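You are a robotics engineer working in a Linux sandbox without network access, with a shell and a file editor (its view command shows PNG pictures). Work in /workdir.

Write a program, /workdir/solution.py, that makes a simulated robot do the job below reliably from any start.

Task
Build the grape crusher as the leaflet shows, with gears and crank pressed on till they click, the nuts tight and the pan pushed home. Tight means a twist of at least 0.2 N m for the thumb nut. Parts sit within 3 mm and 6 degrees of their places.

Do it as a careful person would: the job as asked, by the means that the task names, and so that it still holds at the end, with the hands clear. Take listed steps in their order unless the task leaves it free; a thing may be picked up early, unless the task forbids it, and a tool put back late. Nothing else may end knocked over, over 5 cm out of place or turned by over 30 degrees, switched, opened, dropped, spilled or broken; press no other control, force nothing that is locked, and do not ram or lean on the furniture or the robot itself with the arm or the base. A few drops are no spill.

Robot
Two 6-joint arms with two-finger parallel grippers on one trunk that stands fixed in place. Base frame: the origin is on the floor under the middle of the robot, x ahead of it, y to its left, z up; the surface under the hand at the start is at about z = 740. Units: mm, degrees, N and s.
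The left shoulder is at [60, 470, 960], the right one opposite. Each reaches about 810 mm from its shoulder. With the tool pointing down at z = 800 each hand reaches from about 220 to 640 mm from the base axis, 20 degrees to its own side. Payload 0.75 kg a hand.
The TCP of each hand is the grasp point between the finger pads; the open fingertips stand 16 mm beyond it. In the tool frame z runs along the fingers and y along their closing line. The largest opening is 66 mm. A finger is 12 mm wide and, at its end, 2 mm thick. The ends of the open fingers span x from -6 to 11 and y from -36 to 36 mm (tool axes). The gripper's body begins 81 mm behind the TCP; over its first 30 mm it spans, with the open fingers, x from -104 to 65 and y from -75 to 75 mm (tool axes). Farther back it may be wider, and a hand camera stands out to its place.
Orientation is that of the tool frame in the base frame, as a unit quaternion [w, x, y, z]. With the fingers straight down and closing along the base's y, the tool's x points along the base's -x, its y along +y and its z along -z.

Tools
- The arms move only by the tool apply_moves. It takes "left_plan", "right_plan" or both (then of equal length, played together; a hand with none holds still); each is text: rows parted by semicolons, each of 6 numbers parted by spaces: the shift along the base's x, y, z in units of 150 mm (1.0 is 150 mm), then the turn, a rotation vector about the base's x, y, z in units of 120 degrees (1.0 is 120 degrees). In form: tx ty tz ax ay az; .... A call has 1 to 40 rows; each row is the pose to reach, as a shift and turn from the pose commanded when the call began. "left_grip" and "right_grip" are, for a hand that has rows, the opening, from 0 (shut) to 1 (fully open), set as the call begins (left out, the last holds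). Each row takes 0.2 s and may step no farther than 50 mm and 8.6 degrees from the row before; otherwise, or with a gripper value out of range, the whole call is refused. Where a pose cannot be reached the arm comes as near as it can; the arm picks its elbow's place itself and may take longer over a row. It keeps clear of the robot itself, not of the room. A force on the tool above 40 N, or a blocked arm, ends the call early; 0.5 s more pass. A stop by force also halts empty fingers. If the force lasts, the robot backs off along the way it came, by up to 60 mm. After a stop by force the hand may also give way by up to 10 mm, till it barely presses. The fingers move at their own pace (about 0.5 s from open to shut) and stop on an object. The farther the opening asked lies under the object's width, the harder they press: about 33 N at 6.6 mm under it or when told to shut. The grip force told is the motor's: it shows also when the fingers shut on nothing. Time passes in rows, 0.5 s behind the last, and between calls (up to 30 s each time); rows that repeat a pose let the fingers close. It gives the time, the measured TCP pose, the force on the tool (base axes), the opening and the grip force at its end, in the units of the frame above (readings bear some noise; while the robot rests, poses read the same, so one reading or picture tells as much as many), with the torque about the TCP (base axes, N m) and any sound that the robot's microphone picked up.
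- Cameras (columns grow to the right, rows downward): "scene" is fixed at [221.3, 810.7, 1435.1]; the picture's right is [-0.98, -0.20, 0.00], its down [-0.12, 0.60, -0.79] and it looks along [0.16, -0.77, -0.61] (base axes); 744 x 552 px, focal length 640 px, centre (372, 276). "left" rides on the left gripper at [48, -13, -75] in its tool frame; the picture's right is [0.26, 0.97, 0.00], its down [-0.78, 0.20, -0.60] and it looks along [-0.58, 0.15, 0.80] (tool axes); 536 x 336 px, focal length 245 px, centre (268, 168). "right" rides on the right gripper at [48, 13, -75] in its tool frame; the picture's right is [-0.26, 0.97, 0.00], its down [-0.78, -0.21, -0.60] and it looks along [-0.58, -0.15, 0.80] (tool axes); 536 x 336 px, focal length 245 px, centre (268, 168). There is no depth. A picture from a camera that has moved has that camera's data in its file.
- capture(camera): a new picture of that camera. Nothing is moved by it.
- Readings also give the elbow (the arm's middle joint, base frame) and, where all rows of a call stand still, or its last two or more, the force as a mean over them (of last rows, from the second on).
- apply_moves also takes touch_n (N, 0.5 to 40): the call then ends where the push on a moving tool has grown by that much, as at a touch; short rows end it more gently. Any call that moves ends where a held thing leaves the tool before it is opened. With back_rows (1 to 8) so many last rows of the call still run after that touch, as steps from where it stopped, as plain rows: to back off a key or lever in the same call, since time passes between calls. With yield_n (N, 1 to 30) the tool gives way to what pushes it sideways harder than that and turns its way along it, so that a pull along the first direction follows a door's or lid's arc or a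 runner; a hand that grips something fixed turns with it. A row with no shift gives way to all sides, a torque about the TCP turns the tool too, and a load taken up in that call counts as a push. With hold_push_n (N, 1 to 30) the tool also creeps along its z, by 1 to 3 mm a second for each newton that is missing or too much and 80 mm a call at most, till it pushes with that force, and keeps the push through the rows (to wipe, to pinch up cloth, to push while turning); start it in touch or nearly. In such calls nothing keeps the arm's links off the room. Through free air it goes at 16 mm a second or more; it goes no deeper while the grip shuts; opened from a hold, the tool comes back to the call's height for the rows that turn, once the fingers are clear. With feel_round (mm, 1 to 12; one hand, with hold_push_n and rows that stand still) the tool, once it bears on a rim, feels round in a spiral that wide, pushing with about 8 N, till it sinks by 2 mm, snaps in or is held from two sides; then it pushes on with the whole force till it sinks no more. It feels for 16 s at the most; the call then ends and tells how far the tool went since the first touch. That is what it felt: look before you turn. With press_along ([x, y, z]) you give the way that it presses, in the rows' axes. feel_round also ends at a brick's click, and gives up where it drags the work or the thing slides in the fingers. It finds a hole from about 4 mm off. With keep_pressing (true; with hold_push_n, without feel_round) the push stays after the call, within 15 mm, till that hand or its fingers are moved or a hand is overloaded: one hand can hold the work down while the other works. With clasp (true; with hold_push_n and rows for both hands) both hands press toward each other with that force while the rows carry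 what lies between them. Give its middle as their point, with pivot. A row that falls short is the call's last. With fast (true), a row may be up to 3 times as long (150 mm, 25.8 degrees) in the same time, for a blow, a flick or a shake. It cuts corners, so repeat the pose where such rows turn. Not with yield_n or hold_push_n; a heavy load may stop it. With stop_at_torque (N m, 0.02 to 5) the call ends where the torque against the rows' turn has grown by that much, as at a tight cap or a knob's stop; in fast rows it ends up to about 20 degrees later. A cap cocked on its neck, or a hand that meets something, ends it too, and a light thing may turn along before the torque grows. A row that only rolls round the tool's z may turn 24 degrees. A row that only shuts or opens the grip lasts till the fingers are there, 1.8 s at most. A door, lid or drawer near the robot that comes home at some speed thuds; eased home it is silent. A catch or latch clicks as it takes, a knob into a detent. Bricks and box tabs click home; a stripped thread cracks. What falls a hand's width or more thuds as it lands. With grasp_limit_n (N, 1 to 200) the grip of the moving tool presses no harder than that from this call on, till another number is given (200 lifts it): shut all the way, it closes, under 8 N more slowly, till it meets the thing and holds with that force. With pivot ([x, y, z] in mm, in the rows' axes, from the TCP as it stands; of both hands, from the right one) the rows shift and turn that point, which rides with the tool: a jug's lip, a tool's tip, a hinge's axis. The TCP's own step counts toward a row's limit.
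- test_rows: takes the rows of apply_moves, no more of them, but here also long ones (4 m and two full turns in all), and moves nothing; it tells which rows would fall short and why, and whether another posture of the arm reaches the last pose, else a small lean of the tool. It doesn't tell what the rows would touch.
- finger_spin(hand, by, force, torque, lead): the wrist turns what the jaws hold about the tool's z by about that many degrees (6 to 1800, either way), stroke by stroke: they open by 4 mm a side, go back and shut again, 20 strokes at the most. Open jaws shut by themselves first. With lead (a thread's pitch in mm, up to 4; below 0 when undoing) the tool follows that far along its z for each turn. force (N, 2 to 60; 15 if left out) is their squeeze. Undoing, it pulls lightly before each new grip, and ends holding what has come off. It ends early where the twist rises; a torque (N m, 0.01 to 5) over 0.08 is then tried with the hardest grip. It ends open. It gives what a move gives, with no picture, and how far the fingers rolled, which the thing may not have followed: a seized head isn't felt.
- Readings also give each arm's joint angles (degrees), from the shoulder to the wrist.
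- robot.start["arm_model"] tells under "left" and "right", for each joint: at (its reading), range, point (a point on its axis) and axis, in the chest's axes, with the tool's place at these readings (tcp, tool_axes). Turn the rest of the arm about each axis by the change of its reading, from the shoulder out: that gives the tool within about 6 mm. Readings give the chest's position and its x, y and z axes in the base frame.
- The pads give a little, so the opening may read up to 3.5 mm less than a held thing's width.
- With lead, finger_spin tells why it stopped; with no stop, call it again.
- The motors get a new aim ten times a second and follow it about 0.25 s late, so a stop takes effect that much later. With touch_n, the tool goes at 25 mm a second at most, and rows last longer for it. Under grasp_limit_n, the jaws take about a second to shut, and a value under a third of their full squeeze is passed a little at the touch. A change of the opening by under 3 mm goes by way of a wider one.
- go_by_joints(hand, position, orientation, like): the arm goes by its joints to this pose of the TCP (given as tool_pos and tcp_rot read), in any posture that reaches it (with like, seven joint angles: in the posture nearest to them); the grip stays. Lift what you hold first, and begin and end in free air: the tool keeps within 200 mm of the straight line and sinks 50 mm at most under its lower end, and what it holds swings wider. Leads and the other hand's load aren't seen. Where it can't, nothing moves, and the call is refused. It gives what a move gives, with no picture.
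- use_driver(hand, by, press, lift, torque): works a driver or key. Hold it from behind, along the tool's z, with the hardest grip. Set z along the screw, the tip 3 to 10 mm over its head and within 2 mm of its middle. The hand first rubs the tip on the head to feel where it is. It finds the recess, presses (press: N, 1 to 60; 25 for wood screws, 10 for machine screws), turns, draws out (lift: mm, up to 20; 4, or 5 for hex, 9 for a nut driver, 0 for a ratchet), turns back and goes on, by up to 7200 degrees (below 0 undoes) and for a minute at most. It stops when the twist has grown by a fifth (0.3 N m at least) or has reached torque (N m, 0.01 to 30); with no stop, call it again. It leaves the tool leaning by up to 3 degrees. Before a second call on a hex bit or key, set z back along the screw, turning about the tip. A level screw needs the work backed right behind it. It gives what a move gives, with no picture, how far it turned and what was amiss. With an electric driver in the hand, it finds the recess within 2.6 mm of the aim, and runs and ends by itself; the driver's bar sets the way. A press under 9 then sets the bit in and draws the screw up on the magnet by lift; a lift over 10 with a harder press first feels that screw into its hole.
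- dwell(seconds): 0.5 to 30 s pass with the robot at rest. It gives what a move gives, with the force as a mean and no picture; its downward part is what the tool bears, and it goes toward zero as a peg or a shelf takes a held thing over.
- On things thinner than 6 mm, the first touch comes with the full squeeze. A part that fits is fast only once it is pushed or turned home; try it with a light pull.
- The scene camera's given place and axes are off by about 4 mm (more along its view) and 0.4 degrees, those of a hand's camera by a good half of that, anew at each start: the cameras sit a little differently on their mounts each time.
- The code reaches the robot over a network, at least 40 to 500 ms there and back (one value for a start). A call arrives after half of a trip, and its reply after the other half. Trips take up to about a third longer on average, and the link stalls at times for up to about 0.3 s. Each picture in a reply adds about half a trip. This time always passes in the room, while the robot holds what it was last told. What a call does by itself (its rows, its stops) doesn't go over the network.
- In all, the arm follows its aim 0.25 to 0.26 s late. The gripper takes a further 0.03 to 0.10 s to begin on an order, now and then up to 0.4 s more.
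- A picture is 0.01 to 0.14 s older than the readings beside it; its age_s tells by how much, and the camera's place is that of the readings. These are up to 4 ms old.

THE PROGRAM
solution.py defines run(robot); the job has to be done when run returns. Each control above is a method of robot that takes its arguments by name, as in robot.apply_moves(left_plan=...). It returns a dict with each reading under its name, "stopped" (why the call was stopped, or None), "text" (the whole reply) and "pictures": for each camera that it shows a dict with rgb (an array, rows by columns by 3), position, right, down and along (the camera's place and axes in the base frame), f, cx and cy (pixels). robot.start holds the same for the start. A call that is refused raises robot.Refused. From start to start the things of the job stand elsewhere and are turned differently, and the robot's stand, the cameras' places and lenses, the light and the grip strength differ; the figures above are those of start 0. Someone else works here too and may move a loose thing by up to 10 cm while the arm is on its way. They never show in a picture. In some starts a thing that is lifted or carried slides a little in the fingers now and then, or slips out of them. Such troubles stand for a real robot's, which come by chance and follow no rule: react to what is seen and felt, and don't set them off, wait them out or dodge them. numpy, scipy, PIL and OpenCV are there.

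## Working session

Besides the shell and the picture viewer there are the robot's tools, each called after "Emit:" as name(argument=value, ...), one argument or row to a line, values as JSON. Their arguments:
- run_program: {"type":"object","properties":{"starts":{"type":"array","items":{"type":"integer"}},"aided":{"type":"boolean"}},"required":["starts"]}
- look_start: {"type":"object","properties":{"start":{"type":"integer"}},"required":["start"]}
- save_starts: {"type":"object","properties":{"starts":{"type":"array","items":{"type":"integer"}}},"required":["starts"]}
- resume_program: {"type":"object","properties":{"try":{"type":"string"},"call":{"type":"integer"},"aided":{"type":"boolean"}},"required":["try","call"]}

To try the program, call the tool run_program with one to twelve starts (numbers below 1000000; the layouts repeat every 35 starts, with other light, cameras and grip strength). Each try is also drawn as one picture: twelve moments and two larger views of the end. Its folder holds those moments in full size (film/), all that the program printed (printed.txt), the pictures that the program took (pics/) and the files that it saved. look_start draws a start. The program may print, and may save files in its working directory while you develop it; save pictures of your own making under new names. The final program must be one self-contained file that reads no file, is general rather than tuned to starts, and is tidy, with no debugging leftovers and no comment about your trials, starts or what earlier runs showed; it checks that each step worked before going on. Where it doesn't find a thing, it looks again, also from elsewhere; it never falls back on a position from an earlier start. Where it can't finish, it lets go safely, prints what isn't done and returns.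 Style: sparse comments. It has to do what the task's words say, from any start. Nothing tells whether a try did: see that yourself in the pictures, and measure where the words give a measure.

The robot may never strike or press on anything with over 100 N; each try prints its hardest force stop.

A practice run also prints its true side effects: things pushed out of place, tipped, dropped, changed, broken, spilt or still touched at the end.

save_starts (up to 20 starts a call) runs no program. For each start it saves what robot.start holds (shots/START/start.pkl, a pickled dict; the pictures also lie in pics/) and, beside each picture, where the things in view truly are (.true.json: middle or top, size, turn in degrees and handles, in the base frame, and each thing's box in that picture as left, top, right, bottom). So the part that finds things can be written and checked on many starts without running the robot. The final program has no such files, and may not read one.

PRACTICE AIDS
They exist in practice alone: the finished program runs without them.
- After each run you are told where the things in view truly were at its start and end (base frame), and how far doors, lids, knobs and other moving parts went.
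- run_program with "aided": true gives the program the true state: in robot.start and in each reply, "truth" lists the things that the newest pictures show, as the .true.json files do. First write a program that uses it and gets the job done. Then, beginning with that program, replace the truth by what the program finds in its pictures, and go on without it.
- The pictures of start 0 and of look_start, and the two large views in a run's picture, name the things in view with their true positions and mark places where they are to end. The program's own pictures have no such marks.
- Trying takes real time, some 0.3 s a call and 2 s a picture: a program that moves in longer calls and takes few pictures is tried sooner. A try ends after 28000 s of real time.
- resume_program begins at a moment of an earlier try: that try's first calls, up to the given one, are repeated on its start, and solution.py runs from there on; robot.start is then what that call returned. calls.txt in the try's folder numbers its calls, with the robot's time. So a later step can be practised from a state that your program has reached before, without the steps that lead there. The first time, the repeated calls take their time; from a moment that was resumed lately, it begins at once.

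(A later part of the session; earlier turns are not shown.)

```bash
cd /workdir; cat src/k_hand.py
```

```text
# ---------------------------------------------------------------- taking, carrying and leaving parts

POKES = np.array([leaning(a, tilt, roll) for tilt in range(0, 81, 10) for a in (range(-180, 180, 15) if tilt else (0,)) for roll in range(0, 360, 30)])


def pivoted(doubt, lever):
    """A pose covariance about a point, for a body whose origin lies at lever from it."""
    B = np.eye(6)
    B[3:, :3] = np.cross(np.eye(3), lever).T * math.pi / 180
    return B @ doubt @ B.T


class Handler(Planner):
    """Moves parts about, checking each grasp by the fingers' width and by sight."""

    def confirm(self, thing):
        """Makes sure of how a loose part lies; one that is not there is looked for."""
        if not thing.sure and not thing.anchor:
            place = thing.T
            fit = self.inspect((thing.kind,), place, thing)
            if not fit:
                self.things.remove(thing)
                self.recover(place[:3, 3])
                raise Trouble('a %s was not where it had been seen' % thing.kind)
            thing.put_at(fit.T)
            thing.sure = True

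    def forget(self, thing, where):
        self.things.remove(thing)
        self.lost_at = where[:3, 3]
        for arm in self.arms.values():
            arm.held = None if arm.held is thing else arm.held

    def lose(self, thing, where):
        self.forget(thing, where)
        raise Trouble('a %s has gone astray' % thing.kind)

    def refit(self, thing, view, doubt=1.5):
        """Corrects the pose of a part that a hand is over; False if it is not there."""
        fit = locate(view, thing.shape, thing.T, spread(doubt, doubt), self.around(thing))
        if fit.support > 0.5 and fit.strain < 25:
            thing.put_at(fit.T, thing.anchor)
            return True
        return False

    def widest(self, arm, T, width, others):
        for extra in (22, 16, 12, 9, 7):
            if all(self.room(arm.h, shifted(T, -T[:3, 2] * d), min(width + extra, 66), others) > 2.5 for d in (0, 12, 26)):
                break
        return min(width + extra, 66)

    def take(self, thing, grasp):
        arm, G, twist = grasp.arm, inv(grasp.part) @ grasp.T, inv(thing.T) @ grasp.part
        self.travel(arm, shifted(grasp.T, -grasp.T[:3, 2] * STAND_OFF), self.widest(arm, grasp.T, grasp.width + grasp.spare - 7, self.around(thing)))
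        thing.sure = False
        views = [self.snap(arm)]
        if not self.refit(thing, views[0]):
            while thing.anchor and not self.refit(thing, views[-1], 4):
                if len(views) > 2:
                    self.lose(thing, thing.T)
                views.append(self.look_at(put(thing.T, thing.shape.mid), NEAR[thing.kind], None, views, [thing]))
            raise Trouble('a %s has moved' % thing.kind)
        self.close_on(arm, thing, thing.T @ twist, G, grasp.width)
        start = arm.T
        if not self.lift(arm) and norm(gap(arm.T, start)[3:]) < 8:
            self.let_go(arm, arm.T @ arm.hold, thing.anchor)
            raise Trouble('a %s did not come away' % thing.kind)
        self.check_hold(arm, 0.6 + norm(grasp.station.twist) / 30)

    def close_on(self, arm, thing, part, G, width):
        T = part @ G
        arm.inside = T[:3, 3] + thing.way
        stop = arm.follow(arm.line(shifted(T, -T[:3, 2] * 6))) or arm.shift(put(T, TIP), TIP, T[:3, 2])
        if stop or (T[:3, 3] - arm.T[:3, 3]) @ T[:3, 2] > 5.5:
            raise Trouble('the fingers met something beside a %s' % thing.kind)
        arm.settle(T, TIP, 0.7, T[:3, 2], 2)
        arm.grip(0)
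        if not max(width - 4.5, 0.5) < arm.width < width + 2.5:
            raise Trouble('the fingers did not close on a %s as they should' % thing.kind)
        arm.hold = inv(arm.T) @ part
        arm.hold[1, 3] -= put(arm.hold, put(G, TIP))[1]
        arm.held, arm.span, arm.worn, thing.state = thing, width, False, 'held'

    def hand_over(self, thing, give, take):
        giver, taker, G = give.arm, take.arm, inv(give.part) @ take.T
        self.travel(giver, give.T)
        self.check_hold(giver)
        part = giver.T @ giver.hold
        self.route(taker, taker.joints(part @ G @ at(0, 0, -STAND_OFF)), take.width + 28)
        view, hand = self.snap(taker, False), self.hand_parts(giver.h, giver.T, giver.width)
        fit = locate(view, thing.shape, part, spread(1.2, 2.5), hand)
        say('    pass', float(fit.support), int(fit.size), gap(fit.T, part))
        self.close_on(taker, thing, fit.T if fit.support > 0.5 and fit.strain < 25 else part, G, take.width)
        giver.grip(giver.span + 22)
        giver.held = taker.inside = None
        self.draw_back(giver)
        self.check_hold(taker, 0.8)

    def lift(self, arm):
        """Draws a held part out to where its hand is free again; False if it does not come."""
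        T, arm.inside = within_reach(arm.h, pose(arm.T[:3, :3], arm.inside)), None
        return not arm.follow(arm.line(T)) and norm(T[:3, 3] - arm.T[:3, 3]) < 12

    def see_hold(self, arm, view, play=0.25):
        """Finds how a part lies between the fingers, if it still does. It counts as having slid only if that fits clearly better."""
        thing, tool, others = arm.held, arm.T, self.around()
        T, pad, R = tool @ arm.hold, put(tool, TIP - 4 * Z), tool[:3, :3]
        doubt, sigmas = pivoted(spread([2, 5, 2], [2.5, 0.4, 2.5], R), T[:3, 3] - pad), (5, 4, 3, 2, 1.4, 1, 0.8, 0.8)
        kept = Fit(thing.shape, [view], T, doubt * play ** 2, sigmas[2:], others, True)
        fits = [(kept.support + 0.04, kept)] + [(f.support, f) for f in [Fit(thing.shape, [view], T, doubt, sigmas, others, True)]]
        if max(f.support for _, f in fits) < 0.7:
            steps = np.arange(-9, 9.1, 1.5)
            guesses = rank(thing.shape, [view], [about(pad, rot(R[:, 1], a)) @ T for a in range(-45, 46, 3)], lattice(steps, [0], steps) @ R.T, 3, others, True)
            fits += [(f.support - 0.05, f) for f in (Fit(thing.shape, [view], U, doubt, sigmas, others, True) for U in guesses[:4])]
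        fit = max(fits, key=lambda f: f[0])[1]
        if arm.width < 0.5 or arm.width < 4 and (arm.span > 6 or fit.support < 0.42):
            return None
        if fit.support > 0.42:
            arm.hold = inv(tool) @ fit.T
        return fit

    def check_hold(self, arm, play=0.25):
        if not self.see_hold(arm, self.snap(arm), play):
            self.lose(arm.held, arm.T)

    def let_go(self, arm, T, anchor=None, state='loose'):
        """Opens the fingers and draws them back, leaving the part at T."""
        thing = arm.held
        arm.grip(self.widest(arm, arm.T, arm.span, self.around()))
        arm.held, thing.state = None, state
        thing.put_at(T, anchor)
        self.draw_back(arm)

    def draw_back(self, arm, way=None):
        way = -arm.T[:3, 2] * STAND_OFF if way is None else way
        arm.inside = None
        arm.follow(arm.line(within_reach(arm.h, shifted(arm.T, way))), free=False)

    def set_down(self, thing, leave):
        arm = leave.arm
        self.travel(arm, shifted(leave.T, 25 * Z))
        self.check_hold(arm)
        T = leave.part @ inv(arm.hold)
        if norm(gap(T, leave.T)[:3]) > 6:
            return
        arm.inside = arm.T[:3, 3]
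        if arm.follow(arm.line(shifted(T, 6 * Z))) or arm.shift(put(T, TIP) - 0.5 * Z, TIP, free=False):
            raise Trouble('a %s met something on its way down' % thing.kind)
        self.let_go(arm, self.laid(thing.shape, leave.part[:3, :3], put(arm.T @ arm.hold, thing.shape.mid)))
        thing.way, thing.sure = 25 * Z, self.refit(thing, self.snap(arm))

    def fingertip(self, points, way, distance, thing):
        """The price, arm, tool pose and touching point of the best push with shut fingers that ends at one of some points."""
        others, options, best = self.around(thing), [], (np.inf,)
        tips = np.vstack([put(L, FINGER.solids[0][:4]) for L in jaws(0)])
        weights = np.exp(POKES.transpose(0, 2, 1) @ way @ tips.T)
        touch = weights @ tips / weights.sum(1, keepdims=True)
        for arm, (k, point) in itertools.product(self.arms.values(), enumerate(points)):
            T = np.array([pose(R, point - R @ p) for R, p in zip(POKES, touch)])
            cost = self.reach_costs(arm.h, T, -way * (distance + 12)) + (np.degrees(np.arccos(np.clip(POKES[:, :, 2] @ way, -1, 1))) / 45) ** 2
            options += [(c + 0.2 * k + 0.3 * (np.abs(arm.q - PARKED).max() < 8), arm, U, p) for c, U, p in zip(cost, T, touch) if np.isfinite(c)]
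        for cost, arm, T, tip in sorted(options, key=lambda o: o[0]):
            if cost < best[0]:
                before, room = shifted(T, -way * (distance + 4)), self.room(arm.h, T, 0, others)
                if room > 0.5:
                    room = min(room, self.room(arm.h, before, 0, others), self.room(arm.h, before, 0, [(thing.shape, thing.T)]) + 3)
                best = min(best, (cost + 4 * (1 - room / 8) ** 2 if room > 0.5 else np.inf, arm, T, tip), key=lambda b: b[0])
        return best

    def grasp_price(self, thing):
        return self.plan(thing, self.starts(thing, True), (), True)[1]

    def nudge(self, thing):
        """Pushes a part that no grasp reaches to where one does, or else toward the arms and away from the frame."""
        def openness(P):
            return 1.5 * min(FRAME.depth(put(inv(self.frame.T), P + 50 * Z)[None])[0], 100) - min(norm(P - shoulder(h)) for h in SIDE)

        T, others, options, best = thing.T, self.around(thing), [], (np.inf,)
        middle = put(T, thing.shape.mid)
        P = put(T, thing.shape.dots) - middle
        for way, distance in itertools.product(ring(2, 0, 1, 16), (25, 50)):
            end = middle + way * distance
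            free = min(self.gap_to(thing.shape, shifted(T, 4 * Z + way * distance * share), others, 2) for share in (0.3, 0.6, 1)) > 0
            if free and end[0] > self.frame.T[0, 3] + EDGE + 45:
                thing.put_at(shifted(T, way * distance))
                price = self.grasp_price(thing)
                if np.isfinite(price) or openness(end) > openness(middle) + 15:
                    options.append((min(price, 25) - openness(end) / 20, way, distance))
        thing.put_at(T)
        for price, way, distance in sorted(options, key=lambda o: o[0]):
            if price < best[0]:
                touch = middle + way * ((P @ way)[np.abs(P @ np.cross(way, Z)) < 5].min() + distance)
                cost, *push = self.fingertip([touch, touch + 3 * Z], way, distance, thing)
                best = min(best, (price + cost / 3, way, distance, *push), key=lambda b: b[0])
        if not np.isfinite(best[0]):
            raise Trouble('no hand reaches a %s' % thing.kind)
        _, way, distance, arm, T, _ = best
        say('    nudge', way, distance, arm.h, T[:3, 2])
        start = shifted(T, -way * (distance + 6))
        self.travel(arm, within_reach(arm.h, start @ at(0, 0, -25)), 0)
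        arm.inside, thing.sure = arm.T[:3, 3], False
        arm.follow(arm.line(start))
        arm.settle(start, TIP, 1.5, way, 2)
        arm.follow(arm.line(T, 5), 10, free=False)
        thing.put_at(shifted(thing.T, way * distance))
        self.draw_back(arm, -way * 8 - arm.T[:3, 2] * 30)

    def fetch(self, thing, goals, avoid=()):
        """Gets a part into a hand that can leave it at one of the goals, and returns how."""
        for _ in range(12):
            if thing.state != 'held':
                self.confirm(thing)
            legs, _ = self.best_plan(thing, goals, avoid)
            if not legs and (thing.state == 'held' or thing.anchor or np.isfinite(self.grasp_price(thing))):
                raise Trouble('no grasp gets a %s to its place' % thing.kind)
            if not legs:
                self.nudge(thing)
                continue
            take, leave = legs[0]
            if thing.state != 'held':
                self.take(thing, take)
            elif len(legs) == 1:
                return leave
            elif leave.station.role == 'air':
                self.hand_over(thing, leave, legs[1][0])
            else:
                self.set_down(thing, leave)
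        raise Trouble('a %s does not get into a fit grasp' % thing.kind)

    def put_aside(self, thing, avoid=()):
        for _ in range(3):
            self.set_down(thing, self.fetch(thing, [s for s in self.stopovers(thing, avoid) if s.role == 'table'], avoid))
            if thing.state != 'held':
                return
        raise Trouble('a %s cannot be set down' % thing.kind)

    def regain(self):
        """After a trouble, gets the hands into free air and finds what has gone astray."""
        for arm in self.arms.values():
            if arm.bound is not None and (arm.inside is not None or norm(gap(arm.T, arm.bound)[3:]) > 15):
                self.shunned.append((arm.h, arm.bound))
            arm.bound = None
            if arm.held and not self.see_hold(arm, self.snap(arm)):
                self.forget(arm.held, arm.T)
            if arm.inside is not None and arm.held:
                self.lift(arm)
            elif arm.inside is not None:
                arm.grip(min(max(arm.opening, arm.width + 8), 66))
                self.draw_back(arm)
        if self.stocked:
            self.recover(self.lost_at)
```

```bash
cd /workdir; cat src/l_fit.py src/m_build.py
```

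```text
# ---------------------------------------------------------------- putting parts in

def untried(tried, way):
    """The likeliest place of a hole, across a way, after it was missed at some places."""
    P = lattice(*[np.arange(-3, 3.1, 0.2)] * 2, [0]) @ onto(Z, way).T
    apart = np.linalg.norm(P[:, None] - np.reshape(tried, (-1, 3)), axis=2)
    weight = (1 + (P * P).sum(1) / 1.5) ** -2.5 * (1 - 0.8 * np.exp(-(apart / 0.8) ** 4)).prod(1)
    return P[(np.exp(-((P[:, None] - P) ** 2).sum(2) / 0.5) @ weight).argmax()]


class Fitter(Handler):
    """Lines parts up with the frame by sight and pushes them home. Places are in the frame's coordinates."""

    def frame_in(self, view, hidden=()):
        """The frame's pose as a view has it."""
        T, doubt = self.cal.expect(view, 'frame')
        doubt = doubt + pivoted(spread(0.25, 0.8), T[:3, 3] - put(T, 110 * Z))
        fit = locate(view, FRAME, T, doubt, self.around(self.frame) + list(hidden))
        return fit.T if fit.support > 0.5 else T

    def sight(self, arm):
        """Where the frame is, and how the part lies in the hand, from one picture; None if it has left the hand."""
        view = self.snap(arm)
        return self.frame_in(view, [(arm.held.shape, arm.T @ arm.hold)]) if self.see_hold(arm, view) else None

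    def line_up(self, arm, goal, point, way, turn):
        """Brings the held part to a pose; one point of the tool matters most, and along a way it matters least."""
        T = goal @ inv(arm.hold)
        for n in range(4):
            if n and norm(gap(T, arm.T)[:3]) < turn:
                break
            behind = shifted(T, -5 * way)
            if arm.follow(arm.line(behind) + arm.line(shifted(T, -0.7 * way), start=behind), 15):
                raise Trouble('a %s met something on its way' % arm.held.kind)
        arm.settle(T, point, 0.55, way, 4, 9)

    def seat(self, arm, local, lead, way, depth, short, turn=1.3):
        """Slides the held part along a way from where it could first touch, till it is at most a little short of a pose.

        Where it sticks, it is drawn back and tried beside."""
        F, tried, first = self.sight(arm), [], arm.hold
        if F is not None:
            arm.inside = arm.T[:3, 3]
            if arm.follow(arm.line(F @ shifted(local, -way * (depth + 6)) @ inv(arm.hold))):
                raise Trouble('a %s met something on its way' % arm.held.kind)
            F = self.sight(arm)
        while F is not None and len(tried) < 10:
            aside, point, ahead = untried(tried, way), put(arm.hold, lead), F[:3, :3] @ way
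            self.line_up(arm, F @ shifted(local, aside - way * (depth + 2.5)), point, ahead, turn)
            say('    peck from', gap(inv(F) @ arm.T @ arm.hold, local), 'aside', aside)
            left = arm.slide(F @ shifted(local, aside) @ inv(arm.hold), point, ahead, min(0.7 * short, 1.5))
            miss = put(inv(F) @ arm.T, point) - put(local, lead)
            F = self.sight(arm)
            if F is None:
                return self.frame.T
            off = gap(inv(F) @ arm.T @ arm.hold, local)
            say('    peck to', miss, 'left', float(left), 'seen', off, arm.force, truth(self, arm.held.kind))
            if left < short + 0.5 and -off[3:] @ way < short + 1.5 and norm(off[:3]) < 8 * turn:
                return F
            tried.append(miss - way * (miss @ way))
            arm.follow(arm.line(shifted(arm.T, -ahead * (depth + 3 - left))), 15, free=False)
            if norm(gap(arm.hold, first)[:3]) > 12 or norm(put(arm.hold, lead) - put(first, lead)) > 4 + arm.held.shape.radius / 15:
                break
        arm.worn = True
        raise Trouble('a %s does not go in' % arm.held.kind)

    def found_at(self, thing, views, home, way, span, tilts=(0,)):
        """A part's pose in the frame by some pictures, if it is near its place or up to span along the way out of it."""
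        F, others = self.frame_in(views[-1], [(thing.shape, thing.T)]), self.around(thing)
        turns = [rmat(onto(Z, way) @ t) for t in lattice(tilts, tilts, [0])]
        guesses = [F @ pose(R @ home[:3, :3], home[:3, 3] + way * d) for d in np.arange(0, span + 1, 2) for R in turns]
        guesses = rank(thing.shape, views, guesses, np.zeros((1, 3)), 2, others)[:3] + [F @ home]
        fits = [Fit(thing.shape, views, T, spread(2, 1.0), others=others) for T in guesses]
        fit = max(fits, key=lambda f: f.support + 0.03 * (f is fits[-1]))
        say('    found', thing.kind, float(fit.support), int(fit.size), gap(inv(F) @ fit.T, home))
        return inv(F) @ fit.T if fit.support > 0.5 else None

    def in_place(self, thing, view, home, way, span):
        """Whether a part is seen in its place. A doubtful sight is checked from elsewhere; a part that is gone counts as lost."""
        def near(local):
            return local is not None and norm(gap(local, home)[3:]) < 2.6 and norm(gap(local, home)[:3]) < (5 if thing.shape.radius < 40 else 3)

        home = min(home @ spins(thing.kind), key=lambda T: norm(gap(T, thing.local)[:3]))
        found, views = self.found_at(thing, [view], home, way, span) if view else None, []
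        while not near(found) and len(views) < 2:
            point = put(self.frame.T @ home, thing.shape.mid) + self.frame.T[:3, :3] @ way * 8
            views.append(self.look_at(point, NEAR[thing.kind], None, views + [view] * bool(view), [thing], 50 if way[2] else 35))
            self.refresh(*views)
            found = self.found_at(thing, views, home, way, span, (0, -7, 7, -16, 16) if len(views) > 1 else (0,))
        if found is None:
            self.lose(thing, thing.T)
        thing.local, thing.state = found, 'built' if near(found) else 'loose'
        thing.way, thing.sure = self.frame.T[:3, :3] @ way * max(span + 6 - gap(found, home)[3:] @ way, 8), True
        return near(found)

    def poke(self, points, way, distance, force, thing):
        """Pushes a part along with the shut fingertips, till one of these points of it is where it belongs."""
        F = self.frame.T
        way = F[:3, :3] @ way
        price, *push = self.fingertip(put(F, points), way, distance, thing)
        if not np.isfinite(price):
            raise Trouble('no finger can push a %s' % thing.kind)
        arm, T, tip = push
        say('    poke plan', arm.h, float(price), T[:3, 2], put(inv(F) @ T, tip))
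        self.travel(arm, shifted(T, -way * (distance + 8) - T[:3, 2] * 15), 0)
        seen = self.frame_in(self.snap(arm))
        T, arm.inside = seen @ inv(F) @ T, arm.T[:3, 3]
        arm.follow(arm.line(shifted(T, -way * (distance + 6))))
        arm.settle(shifted(T, -way * (distance + 3)), tip, 0.8, way, 2)
        if distance > 30:
            arm.follow(arm.line(shifted(T, -way * 8), 5), 10, free=False)
        arm.slide(shifted(T, way * 2), tip, way)
        arm.push(force * way, tip, way)
        short = (put(T, tip) - put(arm.T, tip)) @ way
        say('    poke', arm.h, put(inv(seen) @ arm.T, tip), arm.force, float(short))
        self.draw_back(arm, -way * min(distance + 6, 24) - arm.T[:3, 2] * 25)
        return arm

    def goal(self, local, way, cost=0.0):
        return Station(self.frame.T @ local, self.frame.T[:3, :3] @ way, cost, 'goal')

    def offer(self, thing, goals, farther=10 * Z):
        """Brings a part near the way in to one of its goals; returns the arm and the goal in the frame's coordinates."""
        F = self.frame.T
        leave = self.fetch(thing, goals)
        self.travel(leave.arm, shifted(leave.T, leave.station.way + farther))
        return leave.arm, inv(F) @ leave.part

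    def leave_at(self, arm, local, state='loose'):
        self.let_go(arm, self.frame.T @ local, 'frame', state)
        return self.snap(arm)


# ---------------------------------------------------------------- screwing

AXIS, NUT = 100.6, 135.8
HOME_X = {'pan': -6, 'crank': -80.3, **dict.fromkeys(GEARS, -65.7)}


def round_nut(centre, azimuth, tilt, roll):
    R = leaning(azimuth, tilt, roll)
    return pose(R, centre + 2.5 * Z + 4 * R[:, 2] - R @ TIP)


class Screwer(Fitter):
    """Turns a nut down its stud in strokes of the whole hand about the stud."""

    def stroke(self, nut):
        """The arm, the azimuths, the tilt and the roll of the best clockwise stroke round a nut.

        The nut has eight flats, and the fingers square it up to the nearest one as they shut."""
        centre, others, options = put(self.frame.T, [*nut.local[:2, 3], NUT]), self.around(nut), []
        azimuths = np.arange(360, -360, -7.5)
        for arm, tilt, roll in itertools.product(self.arms.values(), range(0, 69, 4), (0, 180)):
            T = np.array([round_nut(centre, a, tilt, roll) for a in azimuths[:48]])
            q, high = (self.cal.roughly(arm.h, at(0, 0, z) @ T) for z in (0, 10))
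            cost = np.maximum(strain(q), strain(high)) + 2 * np.maximum(1 - (q[:, 4] - 10) / 30, 0) ** 2
            room = np.array([self.room(arm.h, U, 37, others, 6) if c < 4.5 else 0 for U, c in zip(T, cost)])
            q, cost, room = np.tile(q, (2, 1)), np.tile(cost + self.distaste(arm.h, T), 2), np.tile(room, 2)
            for first, steps in itertools.product(range(48), (4, 5, 11, 17, 23, 29)):
                span = slice(first, first + steps + 1)
                swing = np.abs(np.diff(q[span], axis=0)).max()
                if room[span].min() > 1.5 and swing < 28:
                    price = (8 + steps) / (steps + 1 if steps > 4 else 3) + 0.25 * cost[span].max() + 0.06 * (6 - room[span].min()) + (swing / 30) ** 2
                    options.append((price, arm, azimuths[span], tilt, roll))
        for _, arm, turns, tilt, roll in sorted(options, key=lambda o: o[0]):
            T = round_nut(centre + 8 * Z, turns[len(turns) // 2], tilt, roll)
            if np.isfinite(strain(self.cal.roughly(arm.h, T @ at(0, 0, -STAND_OFF)))) and self.room(arm.h, T @ at(0, 0, -20), 37, others) > 1.5:
                return arm, turns, tilt, roll
        raise Trouble('no hand can turn a nut')

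    def screw(self, nut):
        """Turns a nut till it takes a twist well over what is asked, or the fingers slide on it; a short stroke checks that."""
        arm, azimuths, tilt, roll = self.stroke(nut)
        say('    stroke', arm.h, azimuths[0], azimuths[-1], tilt, roll)
        middle, place, turned, signs = len(azimuths) // 2, nut.local[:3, 3].copy(), 0, 0

        def tool(azimuth):
            return round_nut(put(F, place), azimuth, tilt, roll)

        def arc(*turns):
            return [arm.joints(tool(a)) for a in turns]

        def azimuth_now():
            return min(np.linspace(azimuths[0], azimuths[-1], 200), key=lambda a: -np.trace(leaning(a, tilt, roll).T @ arm.T[:3, :3]))

        F = self.frame.T
        self.travel(arm, tool(azimuths[middle]) @ at(0, 0, -STAND_OFF), 37)
        F, arm.inside, now = self.frame_in(self.snap(arm)), arm.T[:3, 3], azimuths[middle]
        arm.follow(arm.line(tool(now)))
        unseen, hard, idle = np.inf, False, 0
        while signs < (2 if place[2] < NUT + 2.5 else 5):
            if arm.follow(arc(now, *azimuths[azimuths > now][::-1]), first=[arm.q - arm.band(arm.q)[0]], grip=37):
                raise Trouble('the fingers met something beside a nut')
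            if unseen > 350 or hard:
                view, idle, unseen = self.snap(arm, False), idle + 1, 0
                F, found = self.frame_in(view, [(nut.shape, nut.T)]), self.found_at(nut, [view], at(*place[:2], NUT - 2), Z, 12)
                place[2] = np.clip(place[2] - 1 if found is None else found[2, 3], NUT - 0.5, 146)
                if place[2] < nut.local[2, 3] - 1.2:
                    nut.local, idle = at(*place), 0
                if idle > 9:
                    raise Trouble('a nut does not get tight')
            arm.settle(tool(azimuths[0]), TIP, 1.2 if hard else 2.3, Z, 2, 9)
            low = hard or place[2] < NUT + 2
            if low:
                arm.grip(0)
            stop = arm.follow(arc(*azimuths[1:6 if hard else None]), force=-Z * (7 if place[2] > NUT + 4 else 2), first=[arm.aim] * 2 * (not low),
                              grip=0, free=False, stop_at_torque=0.25 if low else 0.4)
            if not 15 < arm.width < 28:
                raise Trouble('the fingers did not close on a nut as they should')
            now = azimuth_now()
            say('    turn', int(turned), float(place[2]), 'w', arm.width, 'by', float(azimuths[0] - now), 'tip', put(inv(F) @ arm.T, TIP) - place, arm.force, arm.torque, (stop or '')[30:55], truth(self, 'nut', place), 't', float(self.link.last['time']))
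            hard = bool(stop) or arm.torque[2] > 0.28 or arm.width < 21.5
            signs = signs + 1 if hard else max(signs - 0.5, 0)
            turned, unseen = turned + azimuths[0] - now + 7, unseen + azimuths[0] - now + 7
            if low or hard:
                arm.relax(37)
        if abs(now - azimuths[middle]) > 12:
            arm.follow(arc(*np.linspace(now, azimuths[middle], 2 + int(abs(now - azimuths[middle]) / 7.5))))
        self.draw_back(arm)
        say('    screwed', float(turned))


# ---------------------------------------------------------------- the leaflet's steps

class Builder(Screwer):
    def built(self, *kinds):
        return [t for t in self.things if t.kind in kinds and t.state == 'built']

    def pick(self, kind, goals):
        """The part of a kind that is easiest to get to its goal; one that is held or already at the frame comes first."""
        things = [t for t in self.things if t.kind == kind and t.state != 'built']
        things = [t for t in things if t.state == 'held' or t.anchor == 'frame'] or things
        if not things:
            raise Trouble('a %s is not found' % kind)
        if len(things) > 1:
            things.sort(key=lambda t: min(self.plan(t, goals)[1], 12) + norm(t.T[:3, 3] - goals[0].T[:3, 3]) / 300 + 4 * t.failures)
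        things[0].failures += 1
        return things[0]

    def clear_way(self, zone, *kept):
        """Moves the loose parts out of a box in front of the frame."""
        zone = Shape([zone], 30), self.frame.T
        for thing in self.things:
            if thing.state != 'fixed' and (thing.state == 'held' or not thing.anchor) and thing not in kept and (thing.state == 'held' or apart(thing.shape, thing.T, *zone, 1) < 1):
                self.put_aside(thing, [zone])

    def press_home(self, thing, view, home, way, span, points):
        """Checks a part that has been let go, and pushes it on while it stands out."""
        for force in (4, 7, None):
            if self.in_place(thing, view, home, way, span):
                return
            out = (thing.local - home)[:3, 3] @ way
            if not force or out < 1.5 or angle(thing.local[:3, 0] * np.sign(thing.local[0, 0]), X) > 15:
                raise Trouble('a %s does not sit right' % thing.kind)
            view = self.snap(self.poke(points, -way, out + 2, force, thing))

    def lower(self, kind, home, goals, entry, engaged, points, turn=1.3, lead=0):
        """Lowers a part from the height at which it could first touch, lets it go once it is engaged, and sees that it is down."""
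        thing, view = self.pick(kind, goals), None
        if thing.state == 'held' or thing.anchor != 'frame' or thing.failures % 3 == 0:
            arm, local = self.offer(thing, goals)
            self.seat(arm, local, lead * Z, -Z, entry - local[2, 3], max(engaged - local[2, 3], 1.5), turn)
            view = self.leave_at(arm, min(home @ spins(kind), key=lambda T: norm(gap(T, local)[:3])))
        self.press_home(thing, view, home, Z, entry - home[2, 3], points)

    def put_pan(self):
        pan, home, handle = self.pick('pan', []), at(-6, 0, 31), [[-79.6, 0, 31]]
        if pan.anchor != 'frame' or pan.state == 'held' or pan.failures % 3 == 0:
            if pan.state != 'held':
                self.clear_way(box(-205, -56, -62, 62, 0, 80), pan)
            arm, local = self.offer(pan, [self.goal(pose(rot(Y, 2), [-60, 0, 33.5]), -54 * X)], 16 * Z - 6 * X)
            self.seat(arm, local, 50 * X, X, 46, 4)
            arm.shift(arm.T[:3, 3] - 3 * Z, free=False)
            pan.way = self.frame.T[:3, :3] @ (-54 * X)
            self.let_go(arm, self.frame.T @ at(-60, 0, 31), 'frame')
        view = self.snap(self.poke(handle, X, -6 - pan.local[0, 3], 4, pan))
        pan.local = home
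        self.press_home(pan, view, home, -X, 56, handle)

    def put_block(self, x, y):
        home = at(x, y, 96)
        goals = [self.goal(at(x, y, z), (131 - z) * Z, cost) for z, cost in ((98, 0), (107, 3), (113, 6), (117.8, 10))]
        self.lower('block', home, goals, 123.3, 118, [[x + dx, y + dy, 95] for dx in (-2, -5, -7.5) for dy in (0, 2.5, -2.5)], lead=-8)

    def put_roller(self, kind, y):
        goals = [self.goal(at(0, y, AXIS + d), (34 - d) * Z, d / 5) for d in (0, 3, 6, 9, 12)]
        self.lower(kind, at(0, y, AXIS), goals, 130, 105, [[0, y, AXIS + 19.6]])

    def put_bar(self, x):
        goals = [self.goal(pose(rot(Y, -r), [x, 0, 121]), 28 * Z, r / 2) for r in (0, 4, 8)]
        self.lower('bar', at(x, 0, 116.3), goals, 141.5, 130, [[x, y, 125.3] for y in (0, 15, -15)], 0.45)

    def put_hopper(self):
        self.lower('hopper', at(0, 0, 125.3), [self.goal(at(0, 0, 129), 21 * Z)], 142, 135, [[0, y, 127] for y in (65, -65)], 0.45)

    def press_on(self, kind, goals, lead, depth):
        """Slides a gear or the crank on its shaft, turning it to and fro where teeth meet, and presses till it clicks."""
        if self.built(kind):
            return
        thing = self.pick(kind, [])
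        arm, local = self.offer(thing, goals, -8 * X)
        clicks, turn = self.link.clicks, 0
        try:
            F = self.seat(arm, shifted(local, (7 - depth) * X), lead * X, X, 7, 3)
            point, ahead = put(arm.hold, lead * X), F[:3, 0]
            for turn in (0, 7, -7, 13, -13, 4, -4):
                T = F @ local @ pose(rot(X, turn)) @ inv(arm.hold)
                if turn:
                    arm.follow(arm.line(shifted(T, -ahead * (left + 2.5))), 10, free=False)
                left = arm.slide(T, point, ahead, 1.5)
                say('    slide', turn, float(left), arm.force, truth(self, thing.kind))
                if left < 5 or self.link.clicks > clicks:
                    break
            for force in (5, 8, 11):
                if self.link.clicks == clicks:
                    arm.push(force * (ahead - 0.25 * Z), point, ahead)
                    say('    push', force, gap(inv(F) @ arm.T @ arm.hold, local), arm.force, self.link.clicks - clicks)
        except Trouble:
            if self.link.clicks == clicks:
                raise
        arm.relax()
        self.cal.loosen('frame', 2, 1)
        if self.link.clicks == clicks:
            arm.worn = True
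            raise Trouble('the %s does not click' % kind)
        local = local @ pose(rot(X, turn))
        found = self.found_at(thing, [self.leave_at(arm, local, 'built')], local, -X, depth)
        thing.local = local if found is None else pose(found[:3, :3], local[:3, 3])

    def put_gear(self, kind, y):
        phases = [15 - math.degrees(math.atan2(t.local[2, 1], t.local[1, 1])) for t in self.built(*GEARS)] or range(0, 30, 6)
        depth = 10 if y > 0 else 30.2
        self.press_on(kind, [self.goal(pose(rot(X, a), [-65.7, y, AXIS]), -(depth + 7) * X) for a in phases], 5, depth)

    def put_nut(self, x, y):
        nut = next((t for t in self.things if t.kind == 'nut' and t.anchor and t.state != 'held' and norm(t.local[:2, 3] - [x, y]) < 9), None)
        if not nut:
            goals = [self.goal(at(x, y, 142.5), 16 * Z)]
            nut = self.pick('nut', goals)
            arm, local = self.offer(nut, goals)
            self.seat(arm, local, -8 * Z, -Z, 7.5, 2.5)
            self.leave_at(arm, at(x, y, 142))
        self.screw(nut)
        nut.state = 'built'

    def put_crank(self):
        goals = [self.goal(pose(rot(X, a), [-80.3, -21, AXIS]), -27 * X, (a / 60) ** 2) for a in range(-48, 49, 12)]
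        self.press_on('crank', goals, 9, 19.4)

    def review(self):
        """Looks the crusher over, and pushes the pan home again if it has come forward."""
        views = []
        for _ in range(2):
            views.append(self.look_at(put(self.frame.T, [-60, 0, 70]), 260, None, views, [self.frame] + self.built(*SHAPES), 35))
        self.refresh(*views)
        for thing in self.built('pan', 'crank', *GEARS):
            found = self.found_at(thing, views, thing.local, -X, 20)
            if found is not None and found[0, 3] < HOME_X[thing.kind] - 2.5:
                self.poke([[-79.6, 0, 31]] if thing.kind == 'pan' else put(at(HOME_X[thing.kind], *thing.local[1:3, 3]), ring(0, -7 * X, 9, 6)),
                          X, HOME_X[thing.kind] - found[0, 3] + 2, 6, thing)
                if thing.kind != 'pan' or found[0, 3] < HOME_X['pan'] - 6:
                    raise Trouble('the %s stands out' % thing.kind)

    def steps(self):
        steps = [('finding the parts', self.take_stock), ('pan', self.put_pan)]
        steps += [('block %d' % n, partial(self.put_block, *p)) for n, p in enumerate(itertools.product((50, -50), (21, -21)), 1)]
        steps += [(kind, partial(self.put_roller, kind, y)) for kind, y in zip(ROLLERS, (21, -21))]
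        steps += [('bar %d' % n, partial(self.put_bar, x)) for n, x in enumerate((50, -50), 1)]
        steps += [(kind, partial(self.put_gear, kind, y)) for kind, y in zip(GEARS, (21, -21))]
        steps += [('hopper', self.put_hopper)] + [('nut %d' % n, partial(self.put_nut, *p)) for n, p in enumerate(STUDS, 1)]
        return steps + [('crank', self.put_crank), ('last check', self.review)]

    def attempt(self, step, tries=10):
        """Tries a step till it works, putting things right in between; returns why it did not work, if so."""
        for n in range(tries):
            try:
                if n:
                    self.regain()
                step()
                return None
            except Exception as trouble:
                why = str(trouble) or repr(trouble)
                report(self, trouble)
        return why

    def withdraw(self):
        """Sets down what the hands still hold, and parks them."""
        for arm in self.arms.values():
            if arm.held:
                self.put_aside(arm.held)
        for arm in self.arms.values():
            self.park(arm)


def run(robot):
    builder = Builder(robot)
    steps = builder.steps()
    for n, (_, step) in enumerate(steps):
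        why = builder.attempt(step)
        if why:
            print('Not done: %s (%s).' % (', '.join(name for name, _ in steps[n:]), why))
            break
    else:
        print('The crusher is built.')
    why = builder.attempt(builder.withdraw, 3)
    if why:
        print('The hands are not parked (%s).' % why)
```

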